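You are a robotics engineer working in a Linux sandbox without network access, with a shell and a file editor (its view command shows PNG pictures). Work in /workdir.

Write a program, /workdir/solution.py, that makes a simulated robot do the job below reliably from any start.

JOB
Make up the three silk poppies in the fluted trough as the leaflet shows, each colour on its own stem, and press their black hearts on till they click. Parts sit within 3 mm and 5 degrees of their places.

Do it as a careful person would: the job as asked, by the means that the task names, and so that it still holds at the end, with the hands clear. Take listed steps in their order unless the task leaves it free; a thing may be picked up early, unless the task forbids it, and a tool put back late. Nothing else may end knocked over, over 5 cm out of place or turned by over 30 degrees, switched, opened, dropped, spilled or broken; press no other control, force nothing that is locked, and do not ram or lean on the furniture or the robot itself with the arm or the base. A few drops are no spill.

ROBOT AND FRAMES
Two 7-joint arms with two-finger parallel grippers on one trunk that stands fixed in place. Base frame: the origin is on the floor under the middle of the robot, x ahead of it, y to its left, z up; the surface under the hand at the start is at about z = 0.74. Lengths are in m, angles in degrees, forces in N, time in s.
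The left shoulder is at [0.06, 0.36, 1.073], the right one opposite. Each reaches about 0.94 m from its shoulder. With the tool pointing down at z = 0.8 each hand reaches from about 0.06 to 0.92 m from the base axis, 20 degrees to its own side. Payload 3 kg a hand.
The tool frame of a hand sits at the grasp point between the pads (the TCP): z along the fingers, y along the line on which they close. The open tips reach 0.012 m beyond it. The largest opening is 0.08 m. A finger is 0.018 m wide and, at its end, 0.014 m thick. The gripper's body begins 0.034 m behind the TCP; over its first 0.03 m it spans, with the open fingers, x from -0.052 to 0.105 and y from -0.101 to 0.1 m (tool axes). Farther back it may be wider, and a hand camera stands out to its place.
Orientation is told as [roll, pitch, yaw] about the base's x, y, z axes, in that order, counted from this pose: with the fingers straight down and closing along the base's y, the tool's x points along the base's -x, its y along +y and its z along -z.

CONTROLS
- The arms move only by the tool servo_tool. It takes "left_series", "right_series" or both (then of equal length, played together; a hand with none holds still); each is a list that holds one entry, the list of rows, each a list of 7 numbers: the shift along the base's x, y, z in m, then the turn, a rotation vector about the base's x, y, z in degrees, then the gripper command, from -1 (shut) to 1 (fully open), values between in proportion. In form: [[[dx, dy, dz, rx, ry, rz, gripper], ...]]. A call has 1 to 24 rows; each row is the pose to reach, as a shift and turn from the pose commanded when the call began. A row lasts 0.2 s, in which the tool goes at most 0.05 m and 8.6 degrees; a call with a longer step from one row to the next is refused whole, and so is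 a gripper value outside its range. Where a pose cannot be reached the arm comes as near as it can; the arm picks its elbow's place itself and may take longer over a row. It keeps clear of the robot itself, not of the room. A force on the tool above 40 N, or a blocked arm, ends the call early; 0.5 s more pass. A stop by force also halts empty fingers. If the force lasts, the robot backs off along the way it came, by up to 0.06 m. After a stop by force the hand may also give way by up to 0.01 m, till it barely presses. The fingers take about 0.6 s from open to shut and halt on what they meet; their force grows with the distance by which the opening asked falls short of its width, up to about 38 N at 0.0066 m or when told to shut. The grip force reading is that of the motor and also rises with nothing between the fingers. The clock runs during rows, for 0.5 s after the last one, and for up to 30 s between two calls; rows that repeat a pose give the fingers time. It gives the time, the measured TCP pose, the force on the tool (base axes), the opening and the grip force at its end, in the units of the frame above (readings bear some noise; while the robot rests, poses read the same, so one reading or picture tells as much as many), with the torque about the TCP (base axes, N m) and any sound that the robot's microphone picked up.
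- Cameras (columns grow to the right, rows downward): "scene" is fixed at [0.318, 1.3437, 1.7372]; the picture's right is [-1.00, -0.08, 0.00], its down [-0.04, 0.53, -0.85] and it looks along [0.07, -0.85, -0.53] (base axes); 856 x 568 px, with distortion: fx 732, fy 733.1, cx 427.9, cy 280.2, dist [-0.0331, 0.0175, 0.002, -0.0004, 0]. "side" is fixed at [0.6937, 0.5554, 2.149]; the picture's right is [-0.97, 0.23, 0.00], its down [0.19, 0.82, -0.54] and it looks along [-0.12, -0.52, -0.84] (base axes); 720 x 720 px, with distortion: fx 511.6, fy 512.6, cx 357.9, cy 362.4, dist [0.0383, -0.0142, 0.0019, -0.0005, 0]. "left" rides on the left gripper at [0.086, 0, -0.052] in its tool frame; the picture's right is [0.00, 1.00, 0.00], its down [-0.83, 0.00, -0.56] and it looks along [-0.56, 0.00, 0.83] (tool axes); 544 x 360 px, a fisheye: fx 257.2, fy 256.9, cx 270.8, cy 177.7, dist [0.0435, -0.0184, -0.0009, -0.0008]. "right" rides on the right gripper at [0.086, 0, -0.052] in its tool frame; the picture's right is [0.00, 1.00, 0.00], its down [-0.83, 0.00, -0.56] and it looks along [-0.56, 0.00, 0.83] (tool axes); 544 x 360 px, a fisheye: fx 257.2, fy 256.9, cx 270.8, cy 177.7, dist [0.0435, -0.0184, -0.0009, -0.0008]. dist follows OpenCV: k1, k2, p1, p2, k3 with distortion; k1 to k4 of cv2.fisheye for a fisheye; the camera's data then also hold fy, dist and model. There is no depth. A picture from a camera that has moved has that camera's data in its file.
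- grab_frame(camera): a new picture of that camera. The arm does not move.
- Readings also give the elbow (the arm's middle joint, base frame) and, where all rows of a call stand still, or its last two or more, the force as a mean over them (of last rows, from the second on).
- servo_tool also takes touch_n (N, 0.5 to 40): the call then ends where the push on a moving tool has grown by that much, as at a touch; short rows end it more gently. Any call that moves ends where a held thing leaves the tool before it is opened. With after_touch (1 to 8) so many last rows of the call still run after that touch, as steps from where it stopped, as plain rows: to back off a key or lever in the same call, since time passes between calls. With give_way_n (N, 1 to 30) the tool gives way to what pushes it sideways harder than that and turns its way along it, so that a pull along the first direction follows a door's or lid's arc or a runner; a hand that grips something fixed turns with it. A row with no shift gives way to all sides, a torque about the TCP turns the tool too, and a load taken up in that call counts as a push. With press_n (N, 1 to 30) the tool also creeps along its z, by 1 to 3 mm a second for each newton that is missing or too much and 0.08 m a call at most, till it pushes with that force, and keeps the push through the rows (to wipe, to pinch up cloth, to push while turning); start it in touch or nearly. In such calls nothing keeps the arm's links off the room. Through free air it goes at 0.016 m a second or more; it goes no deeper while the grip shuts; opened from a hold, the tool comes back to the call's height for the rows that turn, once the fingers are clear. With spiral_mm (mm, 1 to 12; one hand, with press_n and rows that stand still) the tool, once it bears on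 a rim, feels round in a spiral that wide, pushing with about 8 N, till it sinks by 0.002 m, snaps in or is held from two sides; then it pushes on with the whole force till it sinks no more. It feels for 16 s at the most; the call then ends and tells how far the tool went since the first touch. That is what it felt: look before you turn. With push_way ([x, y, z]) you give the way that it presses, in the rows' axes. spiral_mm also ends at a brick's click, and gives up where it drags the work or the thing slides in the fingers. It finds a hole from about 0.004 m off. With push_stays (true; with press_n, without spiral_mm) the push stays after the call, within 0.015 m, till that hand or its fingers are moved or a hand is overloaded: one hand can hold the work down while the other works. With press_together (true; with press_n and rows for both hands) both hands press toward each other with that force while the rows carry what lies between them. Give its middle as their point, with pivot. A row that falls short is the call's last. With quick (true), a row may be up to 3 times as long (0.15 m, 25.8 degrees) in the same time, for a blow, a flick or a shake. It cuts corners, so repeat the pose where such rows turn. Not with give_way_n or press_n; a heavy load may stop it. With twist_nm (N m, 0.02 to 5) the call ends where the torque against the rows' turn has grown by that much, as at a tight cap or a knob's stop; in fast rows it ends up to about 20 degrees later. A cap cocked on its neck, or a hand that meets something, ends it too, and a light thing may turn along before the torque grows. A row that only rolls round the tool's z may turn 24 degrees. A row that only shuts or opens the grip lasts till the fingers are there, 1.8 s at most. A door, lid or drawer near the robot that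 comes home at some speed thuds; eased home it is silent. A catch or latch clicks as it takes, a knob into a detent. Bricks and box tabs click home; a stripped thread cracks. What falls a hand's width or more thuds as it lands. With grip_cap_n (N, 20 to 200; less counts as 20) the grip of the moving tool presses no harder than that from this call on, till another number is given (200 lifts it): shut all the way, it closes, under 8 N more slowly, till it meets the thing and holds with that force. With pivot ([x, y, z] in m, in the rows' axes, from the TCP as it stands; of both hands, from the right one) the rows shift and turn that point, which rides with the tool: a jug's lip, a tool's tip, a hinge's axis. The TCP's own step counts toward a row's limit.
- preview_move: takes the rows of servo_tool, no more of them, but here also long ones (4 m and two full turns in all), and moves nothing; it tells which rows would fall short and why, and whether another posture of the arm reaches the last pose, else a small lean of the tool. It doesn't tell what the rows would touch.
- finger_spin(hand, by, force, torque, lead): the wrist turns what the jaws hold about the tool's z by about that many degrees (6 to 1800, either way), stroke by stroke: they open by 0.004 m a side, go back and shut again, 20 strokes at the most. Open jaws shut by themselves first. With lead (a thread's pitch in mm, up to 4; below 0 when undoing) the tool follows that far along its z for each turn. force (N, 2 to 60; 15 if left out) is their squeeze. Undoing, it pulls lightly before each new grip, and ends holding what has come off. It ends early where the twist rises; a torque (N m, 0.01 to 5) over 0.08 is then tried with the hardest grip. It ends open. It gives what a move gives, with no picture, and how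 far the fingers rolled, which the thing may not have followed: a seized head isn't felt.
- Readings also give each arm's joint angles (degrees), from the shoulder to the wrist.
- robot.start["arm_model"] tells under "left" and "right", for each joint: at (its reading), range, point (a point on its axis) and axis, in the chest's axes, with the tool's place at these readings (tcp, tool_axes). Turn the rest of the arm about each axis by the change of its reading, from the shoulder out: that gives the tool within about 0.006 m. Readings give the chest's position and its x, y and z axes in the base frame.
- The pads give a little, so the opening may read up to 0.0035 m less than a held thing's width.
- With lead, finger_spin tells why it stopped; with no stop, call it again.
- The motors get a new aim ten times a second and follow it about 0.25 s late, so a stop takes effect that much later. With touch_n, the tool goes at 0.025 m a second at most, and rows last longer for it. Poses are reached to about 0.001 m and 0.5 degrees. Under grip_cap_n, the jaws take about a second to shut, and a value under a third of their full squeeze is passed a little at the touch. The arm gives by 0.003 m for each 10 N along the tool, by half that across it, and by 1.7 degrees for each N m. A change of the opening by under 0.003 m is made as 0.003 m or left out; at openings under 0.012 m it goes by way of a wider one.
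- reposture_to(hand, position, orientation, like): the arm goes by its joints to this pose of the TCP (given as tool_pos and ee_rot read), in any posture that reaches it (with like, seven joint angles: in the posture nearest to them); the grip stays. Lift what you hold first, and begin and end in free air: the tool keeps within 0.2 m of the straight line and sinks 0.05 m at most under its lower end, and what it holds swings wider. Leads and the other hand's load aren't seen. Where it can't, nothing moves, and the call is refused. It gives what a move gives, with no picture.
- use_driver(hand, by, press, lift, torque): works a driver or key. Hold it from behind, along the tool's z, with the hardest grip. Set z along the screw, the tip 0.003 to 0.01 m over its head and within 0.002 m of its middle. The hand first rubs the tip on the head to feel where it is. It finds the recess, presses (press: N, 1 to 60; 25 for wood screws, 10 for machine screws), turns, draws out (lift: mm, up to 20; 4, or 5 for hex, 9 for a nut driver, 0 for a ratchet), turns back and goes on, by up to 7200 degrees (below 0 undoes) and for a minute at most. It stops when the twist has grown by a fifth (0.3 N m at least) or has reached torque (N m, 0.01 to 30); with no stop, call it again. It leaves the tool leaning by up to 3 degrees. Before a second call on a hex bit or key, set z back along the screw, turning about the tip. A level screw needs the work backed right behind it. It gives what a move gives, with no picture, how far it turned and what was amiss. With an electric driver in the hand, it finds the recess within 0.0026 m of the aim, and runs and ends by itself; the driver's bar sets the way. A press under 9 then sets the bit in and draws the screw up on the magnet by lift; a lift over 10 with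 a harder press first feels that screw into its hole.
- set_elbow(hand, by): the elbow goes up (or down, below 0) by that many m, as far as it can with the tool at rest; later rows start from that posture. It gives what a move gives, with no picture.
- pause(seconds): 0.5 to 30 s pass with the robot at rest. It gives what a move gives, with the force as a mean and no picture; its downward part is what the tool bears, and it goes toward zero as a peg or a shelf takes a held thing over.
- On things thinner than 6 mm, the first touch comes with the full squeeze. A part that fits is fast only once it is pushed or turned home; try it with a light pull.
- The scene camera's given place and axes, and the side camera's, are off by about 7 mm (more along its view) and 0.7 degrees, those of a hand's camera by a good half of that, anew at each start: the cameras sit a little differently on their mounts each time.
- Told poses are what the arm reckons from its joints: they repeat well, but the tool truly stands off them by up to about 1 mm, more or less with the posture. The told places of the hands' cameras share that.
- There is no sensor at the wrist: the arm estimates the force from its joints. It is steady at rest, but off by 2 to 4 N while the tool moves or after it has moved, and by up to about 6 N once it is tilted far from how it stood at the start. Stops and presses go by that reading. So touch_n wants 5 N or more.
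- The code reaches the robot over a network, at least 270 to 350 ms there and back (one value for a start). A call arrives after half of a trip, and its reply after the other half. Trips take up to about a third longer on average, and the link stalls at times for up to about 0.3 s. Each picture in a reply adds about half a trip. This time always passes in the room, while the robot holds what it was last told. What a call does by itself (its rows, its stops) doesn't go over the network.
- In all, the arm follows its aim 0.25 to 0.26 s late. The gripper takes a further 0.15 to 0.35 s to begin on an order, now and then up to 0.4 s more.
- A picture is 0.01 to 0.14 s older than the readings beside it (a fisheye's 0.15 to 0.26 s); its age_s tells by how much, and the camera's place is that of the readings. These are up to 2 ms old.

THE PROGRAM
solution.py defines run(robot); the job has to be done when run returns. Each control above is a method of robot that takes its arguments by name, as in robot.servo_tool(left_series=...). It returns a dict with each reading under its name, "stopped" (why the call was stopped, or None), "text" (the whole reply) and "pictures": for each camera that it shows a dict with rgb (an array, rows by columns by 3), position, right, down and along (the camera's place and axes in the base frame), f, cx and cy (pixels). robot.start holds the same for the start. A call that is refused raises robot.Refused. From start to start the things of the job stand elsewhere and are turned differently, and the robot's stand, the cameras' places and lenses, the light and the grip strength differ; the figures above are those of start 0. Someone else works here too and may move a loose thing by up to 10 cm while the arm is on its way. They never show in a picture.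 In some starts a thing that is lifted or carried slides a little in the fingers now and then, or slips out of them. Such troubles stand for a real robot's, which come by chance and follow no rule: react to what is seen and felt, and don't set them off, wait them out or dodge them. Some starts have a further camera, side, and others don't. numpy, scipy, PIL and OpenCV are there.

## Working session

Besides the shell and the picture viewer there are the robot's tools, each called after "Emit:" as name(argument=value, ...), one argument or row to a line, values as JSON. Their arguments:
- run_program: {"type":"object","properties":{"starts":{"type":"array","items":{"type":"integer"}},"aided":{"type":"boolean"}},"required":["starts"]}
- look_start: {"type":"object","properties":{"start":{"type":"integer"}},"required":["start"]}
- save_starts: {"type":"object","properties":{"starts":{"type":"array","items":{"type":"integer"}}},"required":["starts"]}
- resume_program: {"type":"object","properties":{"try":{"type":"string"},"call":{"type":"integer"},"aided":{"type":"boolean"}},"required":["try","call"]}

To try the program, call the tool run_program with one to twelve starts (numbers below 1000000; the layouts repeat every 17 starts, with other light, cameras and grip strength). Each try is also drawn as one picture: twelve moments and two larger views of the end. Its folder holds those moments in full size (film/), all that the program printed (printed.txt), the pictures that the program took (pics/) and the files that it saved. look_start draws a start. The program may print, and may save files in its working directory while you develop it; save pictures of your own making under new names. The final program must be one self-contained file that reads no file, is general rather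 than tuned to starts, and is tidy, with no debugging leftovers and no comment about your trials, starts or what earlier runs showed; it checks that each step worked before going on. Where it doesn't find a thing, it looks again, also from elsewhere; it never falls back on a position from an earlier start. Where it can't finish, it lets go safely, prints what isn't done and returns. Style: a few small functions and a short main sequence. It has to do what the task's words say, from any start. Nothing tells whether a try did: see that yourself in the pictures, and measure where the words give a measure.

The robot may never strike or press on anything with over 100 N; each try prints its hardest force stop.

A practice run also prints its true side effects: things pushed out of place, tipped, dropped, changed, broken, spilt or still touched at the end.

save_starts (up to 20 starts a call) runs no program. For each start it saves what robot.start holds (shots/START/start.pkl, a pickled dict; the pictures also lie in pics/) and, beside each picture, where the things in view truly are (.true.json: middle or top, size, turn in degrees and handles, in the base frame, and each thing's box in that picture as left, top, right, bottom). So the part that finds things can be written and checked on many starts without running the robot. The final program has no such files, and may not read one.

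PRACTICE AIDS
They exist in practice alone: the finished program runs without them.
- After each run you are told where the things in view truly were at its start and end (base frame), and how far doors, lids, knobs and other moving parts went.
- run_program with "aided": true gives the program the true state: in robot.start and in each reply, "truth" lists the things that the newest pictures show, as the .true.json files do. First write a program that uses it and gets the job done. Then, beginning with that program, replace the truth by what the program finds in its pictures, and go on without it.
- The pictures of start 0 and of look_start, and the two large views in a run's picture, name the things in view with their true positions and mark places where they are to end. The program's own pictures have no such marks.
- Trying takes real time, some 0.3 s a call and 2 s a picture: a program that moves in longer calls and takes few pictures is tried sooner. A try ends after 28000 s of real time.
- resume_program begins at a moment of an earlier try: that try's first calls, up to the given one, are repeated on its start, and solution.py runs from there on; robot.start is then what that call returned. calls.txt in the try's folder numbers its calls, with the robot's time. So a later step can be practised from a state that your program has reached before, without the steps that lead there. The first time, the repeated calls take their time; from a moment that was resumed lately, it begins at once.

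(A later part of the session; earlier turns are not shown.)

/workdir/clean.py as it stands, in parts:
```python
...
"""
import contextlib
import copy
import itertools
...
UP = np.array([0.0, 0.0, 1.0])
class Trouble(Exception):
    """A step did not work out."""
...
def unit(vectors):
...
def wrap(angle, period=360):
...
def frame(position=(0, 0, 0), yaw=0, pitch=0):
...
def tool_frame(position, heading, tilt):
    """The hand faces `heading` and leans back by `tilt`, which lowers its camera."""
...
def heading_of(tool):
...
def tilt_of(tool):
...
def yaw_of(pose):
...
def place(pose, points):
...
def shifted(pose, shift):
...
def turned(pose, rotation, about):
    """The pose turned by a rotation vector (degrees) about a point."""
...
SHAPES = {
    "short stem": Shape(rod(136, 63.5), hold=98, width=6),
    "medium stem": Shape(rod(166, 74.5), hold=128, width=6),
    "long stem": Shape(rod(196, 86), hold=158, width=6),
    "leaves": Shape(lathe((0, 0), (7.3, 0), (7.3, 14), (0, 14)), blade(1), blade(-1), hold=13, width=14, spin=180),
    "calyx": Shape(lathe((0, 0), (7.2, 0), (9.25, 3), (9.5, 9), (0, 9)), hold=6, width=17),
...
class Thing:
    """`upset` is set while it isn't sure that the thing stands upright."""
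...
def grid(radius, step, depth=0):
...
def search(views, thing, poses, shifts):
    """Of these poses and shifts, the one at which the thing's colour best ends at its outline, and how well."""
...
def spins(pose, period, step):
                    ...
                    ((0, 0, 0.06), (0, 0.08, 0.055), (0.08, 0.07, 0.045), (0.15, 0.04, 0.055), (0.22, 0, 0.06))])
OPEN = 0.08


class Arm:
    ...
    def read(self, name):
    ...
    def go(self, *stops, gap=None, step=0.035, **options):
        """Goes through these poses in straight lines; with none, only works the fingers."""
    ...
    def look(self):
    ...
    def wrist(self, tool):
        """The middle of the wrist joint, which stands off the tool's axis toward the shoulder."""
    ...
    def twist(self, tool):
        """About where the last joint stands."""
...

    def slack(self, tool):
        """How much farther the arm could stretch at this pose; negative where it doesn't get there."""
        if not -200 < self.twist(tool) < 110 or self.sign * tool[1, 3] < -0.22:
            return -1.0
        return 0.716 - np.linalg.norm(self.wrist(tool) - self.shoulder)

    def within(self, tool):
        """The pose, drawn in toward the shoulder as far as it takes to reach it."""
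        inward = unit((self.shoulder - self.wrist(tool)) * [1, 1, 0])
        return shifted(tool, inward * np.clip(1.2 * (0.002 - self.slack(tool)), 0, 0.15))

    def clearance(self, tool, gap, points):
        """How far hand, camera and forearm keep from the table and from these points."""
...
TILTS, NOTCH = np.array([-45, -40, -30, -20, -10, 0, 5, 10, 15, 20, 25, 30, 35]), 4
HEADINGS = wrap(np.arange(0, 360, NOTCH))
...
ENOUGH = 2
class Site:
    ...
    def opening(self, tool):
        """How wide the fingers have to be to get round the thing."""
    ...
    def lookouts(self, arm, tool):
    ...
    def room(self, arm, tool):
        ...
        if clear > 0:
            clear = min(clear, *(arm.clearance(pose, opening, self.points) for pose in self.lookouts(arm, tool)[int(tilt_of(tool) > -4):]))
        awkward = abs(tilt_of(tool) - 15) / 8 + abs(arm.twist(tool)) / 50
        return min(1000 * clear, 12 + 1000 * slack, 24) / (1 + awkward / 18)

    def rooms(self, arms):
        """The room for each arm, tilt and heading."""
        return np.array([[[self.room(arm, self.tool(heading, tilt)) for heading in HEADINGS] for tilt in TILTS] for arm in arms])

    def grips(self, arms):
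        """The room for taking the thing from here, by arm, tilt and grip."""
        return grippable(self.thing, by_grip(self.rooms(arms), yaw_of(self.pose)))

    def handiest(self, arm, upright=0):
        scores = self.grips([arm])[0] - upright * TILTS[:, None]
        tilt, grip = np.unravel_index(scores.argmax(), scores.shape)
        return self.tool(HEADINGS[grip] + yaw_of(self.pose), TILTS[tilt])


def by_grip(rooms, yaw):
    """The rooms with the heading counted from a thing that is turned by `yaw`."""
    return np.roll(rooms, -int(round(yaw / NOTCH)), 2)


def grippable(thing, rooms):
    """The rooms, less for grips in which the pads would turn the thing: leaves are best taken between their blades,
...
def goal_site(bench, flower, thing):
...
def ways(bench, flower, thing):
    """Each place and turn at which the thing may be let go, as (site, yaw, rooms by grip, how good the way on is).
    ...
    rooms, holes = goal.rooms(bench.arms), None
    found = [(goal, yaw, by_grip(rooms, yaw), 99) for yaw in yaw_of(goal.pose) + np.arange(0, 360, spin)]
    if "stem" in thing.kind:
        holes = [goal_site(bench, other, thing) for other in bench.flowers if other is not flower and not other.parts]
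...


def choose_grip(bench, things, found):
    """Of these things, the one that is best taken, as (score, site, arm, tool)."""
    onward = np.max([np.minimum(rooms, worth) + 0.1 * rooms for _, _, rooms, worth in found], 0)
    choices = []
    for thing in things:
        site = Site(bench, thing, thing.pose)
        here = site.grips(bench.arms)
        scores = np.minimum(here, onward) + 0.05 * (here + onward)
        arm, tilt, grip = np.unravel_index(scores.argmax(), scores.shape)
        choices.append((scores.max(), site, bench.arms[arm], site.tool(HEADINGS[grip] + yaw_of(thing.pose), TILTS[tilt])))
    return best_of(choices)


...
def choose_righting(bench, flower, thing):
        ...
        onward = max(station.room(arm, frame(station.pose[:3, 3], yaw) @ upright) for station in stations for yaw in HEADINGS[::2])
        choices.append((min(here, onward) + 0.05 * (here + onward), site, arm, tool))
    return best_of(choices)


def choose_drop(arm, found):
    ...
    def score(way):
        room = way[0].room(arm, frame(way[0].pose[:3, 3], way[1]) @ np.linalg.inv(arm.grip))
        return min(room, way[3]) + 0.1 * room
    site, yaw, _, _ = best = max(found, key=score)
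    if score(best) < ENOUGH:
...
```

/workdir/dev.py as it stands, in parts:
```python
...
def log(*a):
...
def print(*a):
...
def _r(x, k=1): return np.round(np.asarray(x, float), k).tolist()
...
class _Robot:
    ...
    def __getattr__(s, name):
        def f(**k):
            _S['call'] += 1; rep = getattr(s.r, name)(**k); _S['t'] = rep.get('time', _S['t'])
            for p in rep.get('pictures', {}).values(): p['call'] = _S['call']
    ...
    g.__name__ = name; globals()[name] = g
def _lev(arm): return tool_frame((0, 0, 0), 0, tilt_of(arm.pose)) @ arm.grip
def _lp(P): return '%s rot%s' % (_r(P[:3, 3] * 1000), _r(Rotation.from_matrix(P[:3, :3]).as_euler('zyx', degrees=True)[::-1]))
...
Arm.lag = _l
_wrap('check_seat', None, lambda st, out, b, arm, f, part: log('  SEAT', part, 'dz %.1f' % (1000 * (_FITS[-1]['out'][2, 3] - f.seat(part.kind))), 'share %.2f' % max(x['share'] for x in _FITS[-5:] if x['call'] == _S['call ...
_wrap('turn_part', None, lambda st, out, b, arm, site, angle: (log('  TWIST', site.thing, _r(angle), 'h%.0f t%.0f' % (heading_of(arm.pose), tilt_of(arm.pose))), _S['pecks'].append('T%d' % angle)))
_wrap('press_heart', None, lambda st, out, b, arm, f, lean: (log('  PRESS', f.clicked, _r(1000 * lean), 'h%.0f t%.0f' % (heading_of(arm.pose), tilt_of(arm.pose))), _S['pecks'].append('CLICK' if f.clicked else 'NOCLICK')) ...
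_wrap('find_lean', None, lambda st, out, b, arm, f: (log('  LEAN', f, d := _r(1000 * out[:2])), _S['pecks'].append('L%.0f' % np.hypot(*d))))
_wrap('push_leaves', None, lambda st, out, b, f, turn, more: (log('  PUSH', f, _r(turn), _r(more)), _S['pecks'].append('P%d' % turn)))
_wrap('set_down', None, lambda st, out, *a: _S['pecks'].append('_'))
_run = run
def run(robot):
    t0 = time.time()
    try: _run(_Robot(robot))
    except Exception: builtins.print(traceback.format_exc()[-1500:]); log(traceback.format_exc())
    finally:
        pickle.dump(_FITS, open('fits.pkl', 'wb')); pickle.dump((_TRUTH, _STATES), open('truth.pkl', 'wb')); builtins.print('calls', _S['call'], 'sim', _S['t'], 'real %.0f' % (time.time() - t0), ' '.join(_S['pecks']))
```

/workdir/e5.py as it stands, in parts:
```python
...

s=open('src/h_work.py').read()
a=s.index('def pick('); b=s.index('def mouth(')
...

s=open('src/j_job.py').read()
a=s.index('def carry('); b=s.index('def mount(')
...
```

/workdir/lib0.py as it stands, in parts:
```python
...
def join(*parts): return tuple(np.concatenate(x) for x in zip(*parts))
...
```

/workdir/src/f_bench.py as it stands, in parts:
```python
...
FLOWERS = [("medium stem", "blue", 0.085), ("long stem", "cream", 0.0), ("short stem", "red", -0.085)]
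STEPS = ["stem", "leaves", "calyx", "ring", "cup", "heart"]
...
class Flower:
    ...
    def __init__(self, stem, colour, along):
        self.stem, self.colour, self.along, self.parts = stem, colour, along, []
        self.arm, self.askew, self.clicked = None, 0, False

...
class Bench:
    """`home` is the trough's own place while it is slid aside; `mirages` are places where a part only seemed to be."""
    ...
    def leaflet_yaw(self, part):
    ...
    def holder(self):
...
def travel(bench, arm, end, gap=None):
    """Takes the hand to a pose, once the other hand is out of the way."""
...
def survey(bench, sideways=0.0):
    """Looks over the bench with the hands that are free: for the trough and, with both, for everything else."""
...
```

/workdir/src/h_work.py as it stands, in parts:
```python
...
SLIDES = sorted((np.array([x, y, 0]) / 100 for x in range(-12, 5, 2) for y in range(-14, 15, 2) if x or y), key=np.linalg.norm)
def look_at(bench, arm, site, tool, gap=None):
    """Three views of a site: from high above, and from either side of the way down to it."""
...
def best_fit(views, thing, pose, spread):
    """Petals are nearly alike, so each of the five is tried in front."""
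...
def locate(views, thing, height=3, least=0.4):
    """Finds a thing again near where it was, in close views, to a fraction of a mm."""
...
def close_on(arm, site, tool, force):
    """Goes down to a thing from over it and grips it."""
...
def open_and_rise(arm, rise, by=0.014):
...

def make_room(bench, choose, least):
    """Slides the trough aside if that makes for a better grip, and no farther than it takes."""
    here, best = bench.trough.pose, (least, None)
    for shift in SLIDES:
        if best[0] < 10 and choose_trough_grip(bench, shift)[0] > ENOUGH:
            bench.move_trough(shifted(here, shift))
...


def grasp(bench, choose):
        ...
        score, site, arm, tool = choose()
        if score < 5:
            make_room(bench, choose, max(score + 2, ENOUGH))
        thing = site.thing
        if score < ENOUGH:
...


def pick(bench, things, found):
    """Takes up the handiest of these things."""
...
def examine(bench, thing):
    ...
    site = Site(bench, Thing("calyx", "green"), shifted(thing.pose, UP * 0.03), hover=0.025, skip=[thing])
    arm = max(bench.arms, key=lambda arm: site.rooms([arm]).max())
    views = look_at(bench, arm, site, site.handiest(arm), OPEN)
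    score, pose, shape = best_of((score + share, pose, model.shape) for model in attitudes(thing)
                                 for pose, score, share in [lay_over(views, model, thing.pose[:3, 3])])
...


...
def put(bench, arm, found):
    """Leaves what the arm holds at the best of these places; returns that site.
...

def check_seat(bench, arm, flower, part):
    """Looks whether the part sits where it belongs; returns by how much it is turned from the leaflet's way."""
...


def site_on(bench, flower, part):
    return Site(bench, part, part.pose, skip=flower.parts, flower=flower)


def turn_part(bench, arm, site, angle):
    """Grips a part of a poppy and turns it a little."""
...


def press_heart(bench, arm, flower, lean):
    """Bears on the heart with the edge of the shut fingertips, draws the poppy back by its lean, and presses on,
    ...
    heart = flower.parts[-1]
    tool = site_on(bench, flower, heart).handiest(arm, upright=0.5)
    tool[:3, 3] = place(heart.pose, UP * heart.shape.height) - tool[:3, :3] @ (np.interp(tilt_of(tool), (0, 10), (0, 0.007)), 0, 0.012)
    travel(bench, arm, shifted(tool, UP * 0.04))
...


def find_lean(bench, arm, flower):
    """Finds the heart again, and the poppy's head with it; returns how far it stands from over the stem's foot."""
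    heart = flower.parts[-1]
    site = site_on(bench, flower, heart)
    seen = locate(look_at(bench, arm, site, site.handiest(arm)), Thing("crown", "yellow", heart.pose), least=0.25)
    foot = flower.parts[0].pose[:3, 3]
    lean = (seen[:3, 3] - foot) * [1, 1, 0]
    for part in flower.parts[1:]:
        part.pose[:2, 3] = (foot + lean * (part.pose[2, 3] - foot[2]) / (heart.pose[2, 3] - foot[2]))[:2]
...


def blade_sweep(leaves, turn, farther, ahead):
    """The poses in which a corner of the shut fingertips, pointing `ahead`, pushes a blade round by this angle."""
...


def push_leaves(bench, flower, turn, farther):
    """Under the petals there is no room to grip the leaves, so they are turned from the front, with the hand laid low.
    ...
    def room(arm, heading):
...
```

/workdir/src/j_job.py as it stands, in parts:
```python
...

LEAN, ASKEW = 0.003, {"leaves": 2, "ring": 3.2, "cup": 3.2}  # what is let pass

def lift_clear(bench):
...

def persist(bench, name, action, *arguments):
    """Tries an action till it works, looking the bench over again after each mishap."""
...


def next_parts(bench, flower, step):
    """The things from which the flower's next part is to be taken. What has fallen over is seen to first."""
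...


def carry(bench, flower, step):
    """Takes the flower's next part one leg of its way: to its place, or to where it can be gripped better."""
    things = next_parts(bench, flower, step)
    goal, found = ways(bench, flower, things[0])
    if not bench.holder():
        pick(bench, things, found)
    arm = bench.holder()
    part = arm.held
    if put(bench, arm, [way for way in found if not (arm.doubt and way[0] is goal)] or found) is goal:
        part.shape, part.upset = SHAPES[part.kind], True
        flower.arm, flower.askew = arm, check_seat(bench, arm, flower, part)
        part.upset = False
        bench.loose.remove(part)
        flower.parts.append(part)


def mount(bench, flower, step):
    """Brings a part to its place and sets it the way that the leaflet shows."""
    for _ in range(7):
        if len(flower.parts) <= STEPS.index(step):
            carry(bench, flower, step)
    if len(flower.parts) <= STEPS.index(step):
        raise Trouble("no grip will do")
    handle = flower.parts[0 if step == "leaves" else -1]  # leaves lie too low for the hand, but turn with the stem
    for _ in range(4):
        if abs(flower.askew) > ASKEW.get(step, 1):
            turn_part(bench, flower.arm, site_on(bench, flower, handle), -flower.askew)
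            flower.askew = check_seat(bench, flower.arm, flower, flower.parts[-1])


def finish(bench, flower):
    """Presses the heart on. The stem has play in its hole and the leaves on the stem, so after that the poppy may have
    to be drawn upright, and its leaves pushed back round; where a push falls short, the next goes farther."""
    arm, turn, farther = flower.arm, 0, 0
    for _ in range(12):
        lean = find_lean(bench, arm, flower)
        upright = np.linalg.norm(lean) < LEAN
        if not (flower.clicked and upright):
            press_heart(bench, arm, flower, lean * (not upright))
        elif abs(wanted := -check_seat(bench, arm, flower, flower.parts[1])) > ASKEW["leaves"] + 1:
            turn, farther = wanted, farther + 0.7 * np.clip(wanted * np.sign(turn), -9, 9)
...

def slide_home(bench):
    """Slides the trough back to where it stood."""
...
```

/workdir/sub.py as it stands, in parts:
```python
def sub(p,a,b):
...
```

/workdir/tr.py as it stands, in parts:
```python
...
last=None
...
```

```bash
cd /workdir && python3 - <<'E'
from sub import sub
# reach apart from the last joint's limits
sub('e','''    def slack(self, tool):
        """How much farther the arm could stretch at this pose; negative where it doesn't get there."""
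        if not -200 < self.twist(tool) < 110 or self.sign * tool[1, 3] < -0.22:
            return -1.0
        return 0.716 - np.linalg.norm(self.wrist(tool) - self.shoulder)

    def within(self, tool):
        """The pose, drawn in toward the shoulder as far as it takes to reach it."""
        inward = unit((self.shoulder - self.wrist(tool)) * [1, 1, 0])
        return shifted(tool, inward * np.clip(1.2 * (0.002 - self.slack(tool)), 0, 0.15))
''','''    def slack(self, tool):
        """How much farther the arm could stretch at this pose; negative where it doesn't get there."""
        if not -200 < self.twist(tool) < 110 or self.sign * tool[1, 3] < -0.24:
            return -1.0
        return REACH - np.linalg.norm(self.wrist(tool) - self.shoulder)

    def within(self, tool):
        """The pose, drawn in toward the shoulder as far as it takes to reach it."""
        inward = self.shoulder - self.wrist(tool)
        return shifted(tool, unit(inward * [1, 1, 0]) * np.clip(1.2 * (np.linalg.norm(inward) + 0.002 - REACH), 0, 0.15))
''')
sub('e','OPEN = 0.08\n','OPEN, REACH = 0.08, 0.716\n')
sub('g','''            clear = min(clear, *(arm.clearance(pose, opening, self.points) for pose in self.lookouts(arm, tool)[int(tilt_of(tool) > -4):]))
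''','''            clear = min(clear, *(min(arm.clearance(pose, opening, self.points), arm.slack(pose) + 0.024) for pose in self.lookouts(arm, tool)))
''')
sub('g','''        """The room for each arm, tilt and heading."""
        return np.array([[[self.room(arm, self.tool(heading, tilt)) for heading in HEADINGS] for tilt in TILTS] for arm in arms])

    def grips(self, arms):
        """The room for taking the thing from here, by arm, tilt and grip."""
        return grippable(self.thing, by_grip(self.rooms(arms), yaw_of(self.pose)))

    def handiest(self, arm, upright=0):
        scores = self.grips([arm])[0] - upright * TILTS[:, None]
        tilt, grip = np.unravel_index(scores.argmax(), scores.shape)
        return self.tool(HEADINGS[grip] + yaw_of(self.pose), TILTS[tilt])


def by_grip(rooms, yaw):
    """The rooms with the heading counted from a thing that is turned by `yaw`."""
    return np.roll(rooms, -int(round(yaw / NOTCH)), 2)
''','''        """The room for each arm, tilt and grip; a grip is the hand's heading, counted from the thing's."""
        tools = [[self.tool(grip + yaw_of(self.pose), tilt) for grip in HEADINGS] for tilt in TILTS]
        return np.array([[[self.room(arm, tool) for tool in row] for row in tools] for arm in arms])

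    def best(self, arms, scores):
        """The arm and the tool's pose with the highest of these scores."""
        arm, tilt, grip = np.unravel_index(scores.argmax(), scores.shape)
        return arms[arm], self.tool(HEADINGS[grip] + yaw_of(self.pose), TILTS[tilt])

    def handiest(self, arms, upright=0, turn=0):
        """The arm and the tool's pose that suit best, also for turning the thing by this angle.
        On a poppy, the arm that last worked there knows best where it is."""
        rooms = self.rooms(arms)
        scores = grippable(self.thing, np.min([by_grip(rooms, angle) for angle in np.linspace(0, turn, 4)], 0))
        scores *= np.reshape([0.5 if self.flower and arm is not self.flower.arm else 1 for arm in arms], (-1, 1, 1))
        return self.best(arms, np.where(scores > ENOUGH, scores - upright * TILTS[:, None], scores - 99))


def by_grip(rooms, turn):
    """The rooms for each grip, once the thing is turned by this angle."""
    return np.roll(rooms, -int(round(turn / NOTCH)), 2)
''')
sub('g','''    found = [(goal, yaw, by_grip(rooms, yaw), 99) for yaw in yaw_of(goal.pose) + np.arange(0, 360, spin)]
''','''    found = [(goal, yaw_of(goal.pose) + turn, by_grip(rooms, turn), 99) for turn in range(0, 360, spin)]
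''')
sub('g','''    onward = np.max([np.minimum(rooms, worth) + 0.1 * rooms for _, _, rooms, worth in found], 0)
''','''    onward = np.max([way_score(rooms, worth) for _, _, rooms, worth in found], 0)
''')
sub('g','''def choose_grip(bench, things, found):''','''def way_score(room, worth):
    return np.minimum(room, worth) * (1 + np.maximum(room, 0) / 200)


def choose_grip(bench, things, found):''')
sub('g','''        here = site.grips(bench.arms)
        scores = np.minimum(here, onward) + 0.05 * (here + onward)
        arm, tilt, grip = np.unravel_index(scores.argmax(), scores.shape)
        choices.append((scores.max(), site, bench.arms[arm], site.tool(HEADINGS[grip] + yaw_of(thing.pose), TILTS[tilt])))
''','''        scores = both(grippable(thing, site.rooms(bench.arms)), onward)
        choices.append((scores.max(), site, *site.best(bench.arms, scores)))
''')
sub('g','''def way_score(room, worth):
    return np.minimum(room, worth) * (1 + np.maximum(room, 0) / 200)
''','''def both(first, second):
    """The lesser of two rooms, and a little more where the other one is ample."""
    return np.minimum(first, second) * (1 + np.clip(first, 0, 24) / 200) * (1 + np.clip(second, 0, 24) / 200)
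''')
sub('g','way_score(rooms, worth)','both(rooms, worth)')
sub('g','choices.append((min(here, onward) + 0.05 * (here + onward), site, arm, tool))','choices.append((both(here, onward), site, arm, tool))')
sub('g','''        room = way[0].room(arm, frame(way[0].pose[:3, 3], way[1]) @ np.linalg.inv(arm.grip))
        return min(room, way[3]) + 0.1 * room
''','''        return both(way[0].room(arm, frame(way[0].pose[:3, 3], way[1]) @ np.linalg.inv(arm.grip)), way[3])
''')
sub('h','''    arm = max(bench.arms, key=lambda arm: site.rooms([arm]).max())
    views = look_at(bench, arm, site, site.handiest(arm), OPEN)
''','''    arm, tool = site.handiest(bench.arms)
    views = look_at(bench, arm, site, tool, OPEN)
''')
s=open('src/h_work.py').read()
a=s.index('def check_seat'); b=s.index('def site_on')
s=s[:a]+'''def look_from_front(bench, point, rise=0.1):
    """Two views of a point of a poppy, steep enough to show it against the table rather than the leaflet."""
    arm = min(bench.arms, key=lambda arm: np.linalg.norm(arm.pose[:3, 3] - point) + (arm.sign * point[1] < -0.1))
    heading, views = yaw_of(bench.trough.pose) + 90, []
    for aside in (0.055 * arm.sign, -0.055 * arm.sign):
        travel(bench, arm, arm.within(tool_frame(place(frame(point, heading), (-0.09, aside, rise)), heading, 15)), OPEN)
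        views.append(arm.look())
    return views


def check_seat(bench, flower, part):
    """Looks whether the part sits where it belongs; returns by how much it is turned from the leaflet's way."""
    seat = frame((*part.pose[:2, 3], flower.seat(part.kind)), yaw_of(part.pose))
    model, proud = (Thing("crown", "yellow"), 0.003) if part.kind == "heart" else (part, 0)
    for rise in (0.1, 0.06, 0.14):
        views = look_from_front(bench, place(seat, UP * part.shape.hold), rise)
        pose, _ = search(views, model, spins(shifted(seat, UP * proud), model.shape.spin, 6), grid(4, 1.3, 8))
        pose, share = best_fit(views, model, pose, (2, 2, 3, 1, 1, 5 * bool(model.shape.spin)))
        if share > 0.35 and abs(pose[2, 3] - seat[2, 3] - proud) < 0.005 + proud:
            part.pose = frame(seat[:3, 3], yaw_of(pose))
            return wrap(yaw_of(pose) - bench.leaflet_yaw(part), part.shape.spin) if part.shape.spin else 0
    raise Trouble(f"the {part} has not stayed in its place")


'''+s[b:]
a=s.index('def turn_part'); b=s.index('def press_heart')
s=s[:a]+'''def turn_part(bench, site, angle):
    """Grips a part of a poppy and turns it a little."""
    arm, tool = site.handiest(bench.arms, upright=0.2, turn=angle)
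    end = turned(tool, UP * angle, site.pose[:3, 3])
    if min(site.room(arm, tool), site.room(arm, end)) < 1:
        raise Trouble(f"there is no room to turn the {site.thing}")
    travel(bench, arm, shifted(tool, UP * site.hover), site.opening(tool))
    close_on(arm, site, tool, 20)
    arm.go(end)
    open_and_rise(arm, site.hover)


'''+s[b:]
a=s.index('def find_lean'); b=s.index('def blade_sweep')
s=s[:a]+'''def find_lean(bench, flower):
    """How far the poppy's heart stands from over its hole. Both are looked at alike, so the camera's errors cancel."""
    heart, hole = flower.parts[-1], bench.hole(flower.along)
    foot = locate(look_from_front(bench, hole), Thing("eyelet", "white", frame(hole)), least=0.25)[:3, 3]
    crown = Thing("crown", "yellow", heart.pose)
    lean = (locate(look_from_front(bench, place(heart.pose, UP * 0.021)), crown, least=0.25)[:3, 3] - foot) * [1, 1, 0]
    for part in flower.parts:
        part.pose[:2, 3] = (foot + lean * (part.pose[2, 3] - foot[2]) / (heart.pose[2, 3] - foot[2]))[:2]
    return lean


'''+s[b:]
open('src/h_work.py','w').write(s)
sub('h','def press_heart(bench, arm, flower, lean):','def press_heart(bench, flower, lean):')
sub('h','''    tool = site_on(bench, flower, heart).handiest(arm, upright=0.5)
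''','''    site = site_on(bench, flower, heart)
    arm, tool = site.handiest(bench.arms)
    heart.pose[:2, 3] = locate(look_at(bench, arm, site, tool), Thing("crown", "yellow", heart.pose), least=0.25)[:2, 3]
    _, tool = site.handiest([arm], upright=0.5)
''')
sub('f','''        self.arm, self.askew, self.clicked = None, 0, False''','''        self.arm, self.clicked = None, False''')
s=open('src/j_job.py').read()
a=s.index('def persist'); b=s.index('def next_parts')
s=s[:a]+'''def persist(bench, name, action, *arguments, attempts=9):
    """Tries an action till it works, looking the bench over again after each mishap; tells whether it did."""
    for attempt in range(attempts):
        try:
            if attempt:
                lift_clear(bench)
                survey(bench, 0.04 * (attempt % 3 - 1))
            action(bench, *arguments)
            return True
        except (Trouble, bench.robot.Refused) as trouble:
            print(f"{name}: {trouble}")
    print(f"Not done: {name}.")
    return False


'''+s[b:]
a=s.index('def carry'); b=s.index('def slide_home')
s=s[:a]+'''def carry(bench, flower, step):
    """Takes the flower's next part one leg of its way: to its place, or to where it can be gripped better."""
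    things = next_parts(bench, flower, step)
    goal, found = ways(bench, flower, things[0])
    if not bench.holder():
        if goal:
            make_room(bench, lambda: [goal_site(bench, flower, things[0]).rooms(bench.arms).max()], found[0][2].max())
        pick(bench, things, found)
    arm = bench.holder()
    part = arm.held
    if put(bench, arm, [way for way in found if not (arm.doubt and way[0] is goal)] or found) is goal:
        flower.arm, part.shape, part.upset = arm, SHAPES[part.kind], True
        check_seat(bench, flower, part)
        part.upset = False
        bench.loose.remove(part)
        flower.parts.append(part)


def mount(bench, flower, step):
    """Brings a part to its place."""
    for _ in range(7):
        carry(bench, flower, step)
        if len(flower.parts) > STEPS.index(step):
            return
    raise Trouble("no grip will do")


def align(bench, flower):
    """Turns the part that went on last the way that the leaflet shows. Leaves lie too low for the hand, but turn with the stem."""
    part = flower.parts[-1]
    for _ in range(6):
        askew = check_seat(bench, flower, part)
        if abs(askew) <= ASKEW[part.kind]:
            return
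        turn_part(bench, site_on(bench, flower, flower.parts[0] if part.kind == "leaves" else part), np.clip(-askew, -30, 30))
    raise Trouble(f"the {part} will not stay turned")


def assemble(bench):
    """Follows the leaflet's steps. A part can still creep round on its stem, so it is turned just before the next goes on."""
    for step, flower in itertools.product(STEPS, bench.flowers):
        if flower.parts and flower.parts[-1].kind in ASKEW:
            persist(bench, f"turning the {flower.parts[-1].kind} of the {flower}", align, flower, attempts=2)
        if not persist(bench, f"the {step} of the {flower}", mount, flower, step):
            print("Not done: the steps that come after it.")
            return False
    return True


def finish(bench, flower):
    """Presses the heart on. The stem has play in its hole and the leaves on the stem, so after that the poppy may have
    to be drawn upright, and its leaves pushed back round; where a push falls short, the next goes farther."""
    turn, farther = 0, 0
    for _ in range(12):
        lean = find_lean(bench, flower)
        upright = np.linalg.norm(lean) < LEAN
        if not (flower.clicked and upright):
            press_heart(bench, flower, lean * (not upright))
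        elif abs(wanted := -check_seat(bench, flower, flower.parts[1])) > ASKEW["leaves"] + 1:
            turn, farther = wanted, farther + 0.7 * np.clip(wanted * np.sign(turn), -9, 9)
            push_leaves(bench, flower, turn, np.clip(farther, -12, 15))
        else:
            return
    raise Trouble("it is not quite straight" if flower.clicked else "its heart has not clicked")


'''+s[b:]
a=s.index('def run(robot)')
s=s[:a]+'''def run(robot):
    bench = Bench(robot)
    if persist(bench, "looking over the bench", survey) and assemble(bench):
        persist(bench, "sliding the trough back", slide_home, attempts=3)
        for flower in 2 * bench.flowers:
            persist(bench, f"finishing the {flower}", finish, flower, attempts=3)
    persist(bench, "taking the hands clear", withdraw)
'''
s=s.replace('LEAN, ASKEW = 0.003,','LEAN, ASKEW = 0.0025,')
open('src/j_job.py','w').write(s)
sub('a','import contextlib\n','')
sub('h','''def make_room(bench, choose, least):
    """Slides the trough aside if that makes for a better grip, and no farther than it takes."""
    here, best = bench.trough.pose, (least, None)
    for shift in SLIDES:
''','''def make_room(bench, choose, score):
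    """Where there is little room, slides the trough aside if that makes for more, and no farther than it takes."""
    here, best = bench.trough.pose, (max(score + 2, ENOUGH), None)
    for shift in SLIDES if score < 5 else []:
''')
sub('h','''        if score < 5:
            make_room(bench, choose, max(score + 2, ENOUGH))
''','''        make_room(bench, choose, score)
''')
# dev
sub('dev.py',"lambda st, out, b, arm, f, part:","lambda st, out, b, f, part:")
sub('dev.py',"""lambda st, out, b, arm, site, angle: (log('  TWIST', site.thing, _r(angle), 'h%.0f t%.0f' % (heading_of(arm.pose), tilt_of(arm.pose)))""","""lambda st, out, b, site, angle: (log('  TWIST', site.thing, _r(angle), _hands(b))""")
sub('dev.py',"""lambda st, out, b, arm, f, lean: (log('  PRESS', f.clicked, _r(1000 * lean), 'h%.0f t%.0f' % (heading_of(arm.pose), tilt_of(arm.pose)))""","""lambda st, out, b, f, lean: (log('  PRESS', f.clicked, _r(1000 * lean), _hands(b))""")
sub('dev.py',"lambda st, out, b, arm, f: (log('  LEAN'","lambda st, out, b, f: (log('  LEAN'")
sub('dev.py',"def _lev(arm):","def _hands(b): return ' '.join('%s h%.0f t%.0f' % (a.side, heading_of(a.pose), tilt_of(a.pose)) for a in b.arms if a.pose[0, 3] > 0.6)\ndef _lev(arm):")
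E
./mk.sh; grep -n "grips(\|\.handiest\|by_grip" src/*.py
```

```text
1510 clean.py
src/e_arm.py:71:        if self.held and not self.grips(self.held):
src/e_arm.py:85:    def grips(self, thing):
src/g_plan.py:65:        scores = grippable(self.thing, np.min([by_grip(rooms, angle) for angle in np.linspace(0, turn, 4)], 0))
src/g_plan.py:70:def by_grip(rooms, turn):
src/g_plan.py:98:        found += [(station, yaw, by_grip(rooms, yaw), 0.45 * np.minimum(by_grip(rooms, yaw), onward).max()) for yaw in HEADINGS]
src/g_plan.py:110:    found = [(goal, yaw_of(goal.pose) + turn, by_grip(rooms, turn), 99) for turn in range(0, 360, spin)]
src/h_work.py:158:    arm, tool = site.handiest(bench.arms)
src/h_work.py:252:        if arm.grips(thing) or np.linalg.norm((arm.pose @ arm.grip - pose)[:2, 3]) > 0.01:
src/h_work.py:295:    arm, tool = site.handiest(bench.arms, upright=0.2, turn=angle)
src/h_work.py:310:    arm, tool = site.handiest(bench.arms)
src/h_work.py:312:    _, tool = site.handiest([arm], upright=0.5)
src/j_job.py:11:        if arm.held and not arm.grips(arm.held):
```

```bash
cd /workdir && cat t18.py
```

```text
from simplan import *
from t4 import AW
def sim2(s,b=None):
    b=b or true_bench(s); out=''; t0=time.time()
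    G=make_room.__globals__
    def slide(bench,shift):
        r,arm,tool=choose_trough_grip(bench,shift); nonlocal out; out+=' SLIDE%s %s h%.0f t%.0f r%.1f'%(np.rint(shift[:2]*100).astype(int).tolist(),arm.side[0],heading_of(tool),tilt_of(tool),r); bench.move_trough(shifted(bench.trough.pose,shift))
    G['slide']=slide
    for step in STEPS[:-1]:
        out+=' | '+step[:2]
        for f in b.flowers:
            c=[t for t in b.loose if (t.kind,t.colour)==f.needs(step)]; th=c[0]
            hard=[t for t in c if any(np.linalg.norm(t.pose[:2,3]-p)<0.03 for p in AW.get(s,[]))]
            easy=[t for t in c if t not in hard]
            if easy: th=easy[0]; pose=goal_site(b,f,th).pose
            else:
              for leg in range(4):
                goal,found=ways(b,f,th); ch=lambda:choose_grip(b,[th],found); sc,site,arm,tool=ch()
                if sc<5:
                    try: make_room(b,ch,max(sc+2,ENOUGH))
                    except Trouble: continue
                if sc<ENOUGH: out+=' !!(%.2f,%.2f)'%tuple(th.pose[:2,3]); pose=goal.pose; break
                arm.held=th; arm.grip=np.linalg.inv(tool)@th.pose; to,pose=choose_drop(arm,found); t2=pose@np.linalg.inv(arm.grip); arm.held=None
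                out+=' >%s%.0f(h%.0f t%.0f),%.0f'%(arm.side[0],site.room(arm,tool),heading_of(tool),tilt_of(tool),to.room(arm,t2)); th.pose=pose
                if to is goal: break
            b.loose.remove(th); th.pose=pose
            if step!='stem': th.pose=frame((*f.top()[:2],f.seat(th.kind)),yaw_of(pose))
            f.parts.append(th)
    if b.home is not None: slide(b,(b.home-b.trough.pose)[:3,3])
    print(s,round(time.time()-t0),out,flush=True)
if __name__=='__main__':
    for s in sys.argv[1:]: sim2(int(s))
```

```bash
cd /workdir && python3 - <<'E'
from sub import sub
sub('t18.py','''                if sc<5:
                    try: make_room(b,ch,max(sc+2,ENOUGH))
                    except Trouble: continue
''','''                try: make_room(b,ch,sc)
                except Trouble: continue
''')
sub('t18.py',"if easy: th=easy[0]","if easy and not os.environ.get('ALL'): th=easy[0]")
sub('t18.py',"from t4 import AW","from t4 import AW\nimport os")
sub('t18.py',"ch=lambda:choose_grip(b,[th],found); sc,site,arm,tool=ch()","ch=lambda:choose_grip(b,c if leg==0 and easy else [th],found); sc,site,arm,tool=ch(); th=site.thing")
E
export OMP_NUM_THREADS=1; (timeout 560 python3 t18.py 0 5 10 > o1.txt 2>&1 & timeout 560 python3 t18.py 13 14 16 > o2.txt 2>&1; wait; cat o1.txt o2.txt)
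```

```text
0 39  | st | le | ca | ri SLIDE[-4, 6] l h-71 t44 r4.6 >r10(h-111 t-45),13 >l22(h-12 t25),22 | cu SLIDE[4, -6] l h-71 t44 r4.6
5 38  | st | le SLIDE[0, -4] l h-87 t44 r4.6 >l18(h-89 t15),23 | ca | ri SLIDE[-4, 0] l h-87 t44 r4.6 >r11(h59 t20),21 | cu SLIDE[4, 4] l h-87 t44 r4.6
10 36  | st | le SLIDE[-8, -10] l h-101 t44 r4.6 >l10(h152 t-45),17 >l23(h-40 t15),23 | ca | ri | cu SLIDE[8, 10] l h-101 t44 r4.6
13 52  | st | le SLIDE[-4, -12] l h-94 t44 r4.6 >l21(h27 t25),22 >l23(h4 t15),23 | ca | ri | cu SLIDE[4, 12] l h-94 t44 r4.6
14 24  | st | le | ca | ri SLIDE[-2, 4] l h-102 t44 r4.6 >r11(h69 t25),22 | cu SLIDE[2, -4] l h-102 t44 r4.6
16 38  | st | le | ca | ri SLIDE[-2, 6] l h-86 t44 r4.6 >r12(h84 t30),18 >l22(h-24 t25),21 | cu SLIDE[2, -6] l h-86 t44 r4.6
```

```bash
cd /workdir && python3 - <<'E'
from sub import sub
sub('dev.py',"""            _S['call'] += 1; rep""","""            if time.time() - _S['t0'] > 3900: raise RuntimeError('dev watchdog')
            _S['call'] += 1; rep""")
sub('dev.py',"""    t0 = time.time()
    try: _run(_Robot(robot))
""","""    t0 = _S['t0'] = time.time()
    try:
        _run(r := _Robot(robot))
        if _TRUTH: _judge(r)
""")
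sub('dev.py',"""_run = run
""","""def _judge(r):
    r.grab_frame(camera='scene'); last = _TRUTH[max(_TRUTH)]; last = last['things'] if isinstance(last, dict) else last
    tr = [t for t in last if 'trough' in t['name']][0]; out = []
    for stem, colour, along in FLOWERS:
        hole = place(frame(tr['centre'], tr['yaw']), (along, 0, 0)); s = colour[0] + ':'
        for name, turn, spin in (('leaf', 25, 180), ('ring', 0, 72), ('cup', 36, 72)):
            on = [t for t in last if name in t['name'] and t['centre'][2] > 0.8 and np.hypot(*(t['centre'] - hole)[:2]) < 0.012]
            s += '%+d' % wrap(on[0]['yaw'] - tr['yaw'] - turn, spin) if on else '?'
        out.append(s + (' d%.0f' % (1000 * np.hypot(*(on[0]['centre'] - hole)[:2])) if on else ''))
    builtins.print('JUDGE', *out)
_run = run
""")
E
./mk.sh
```

```text
1510 clean.py
```

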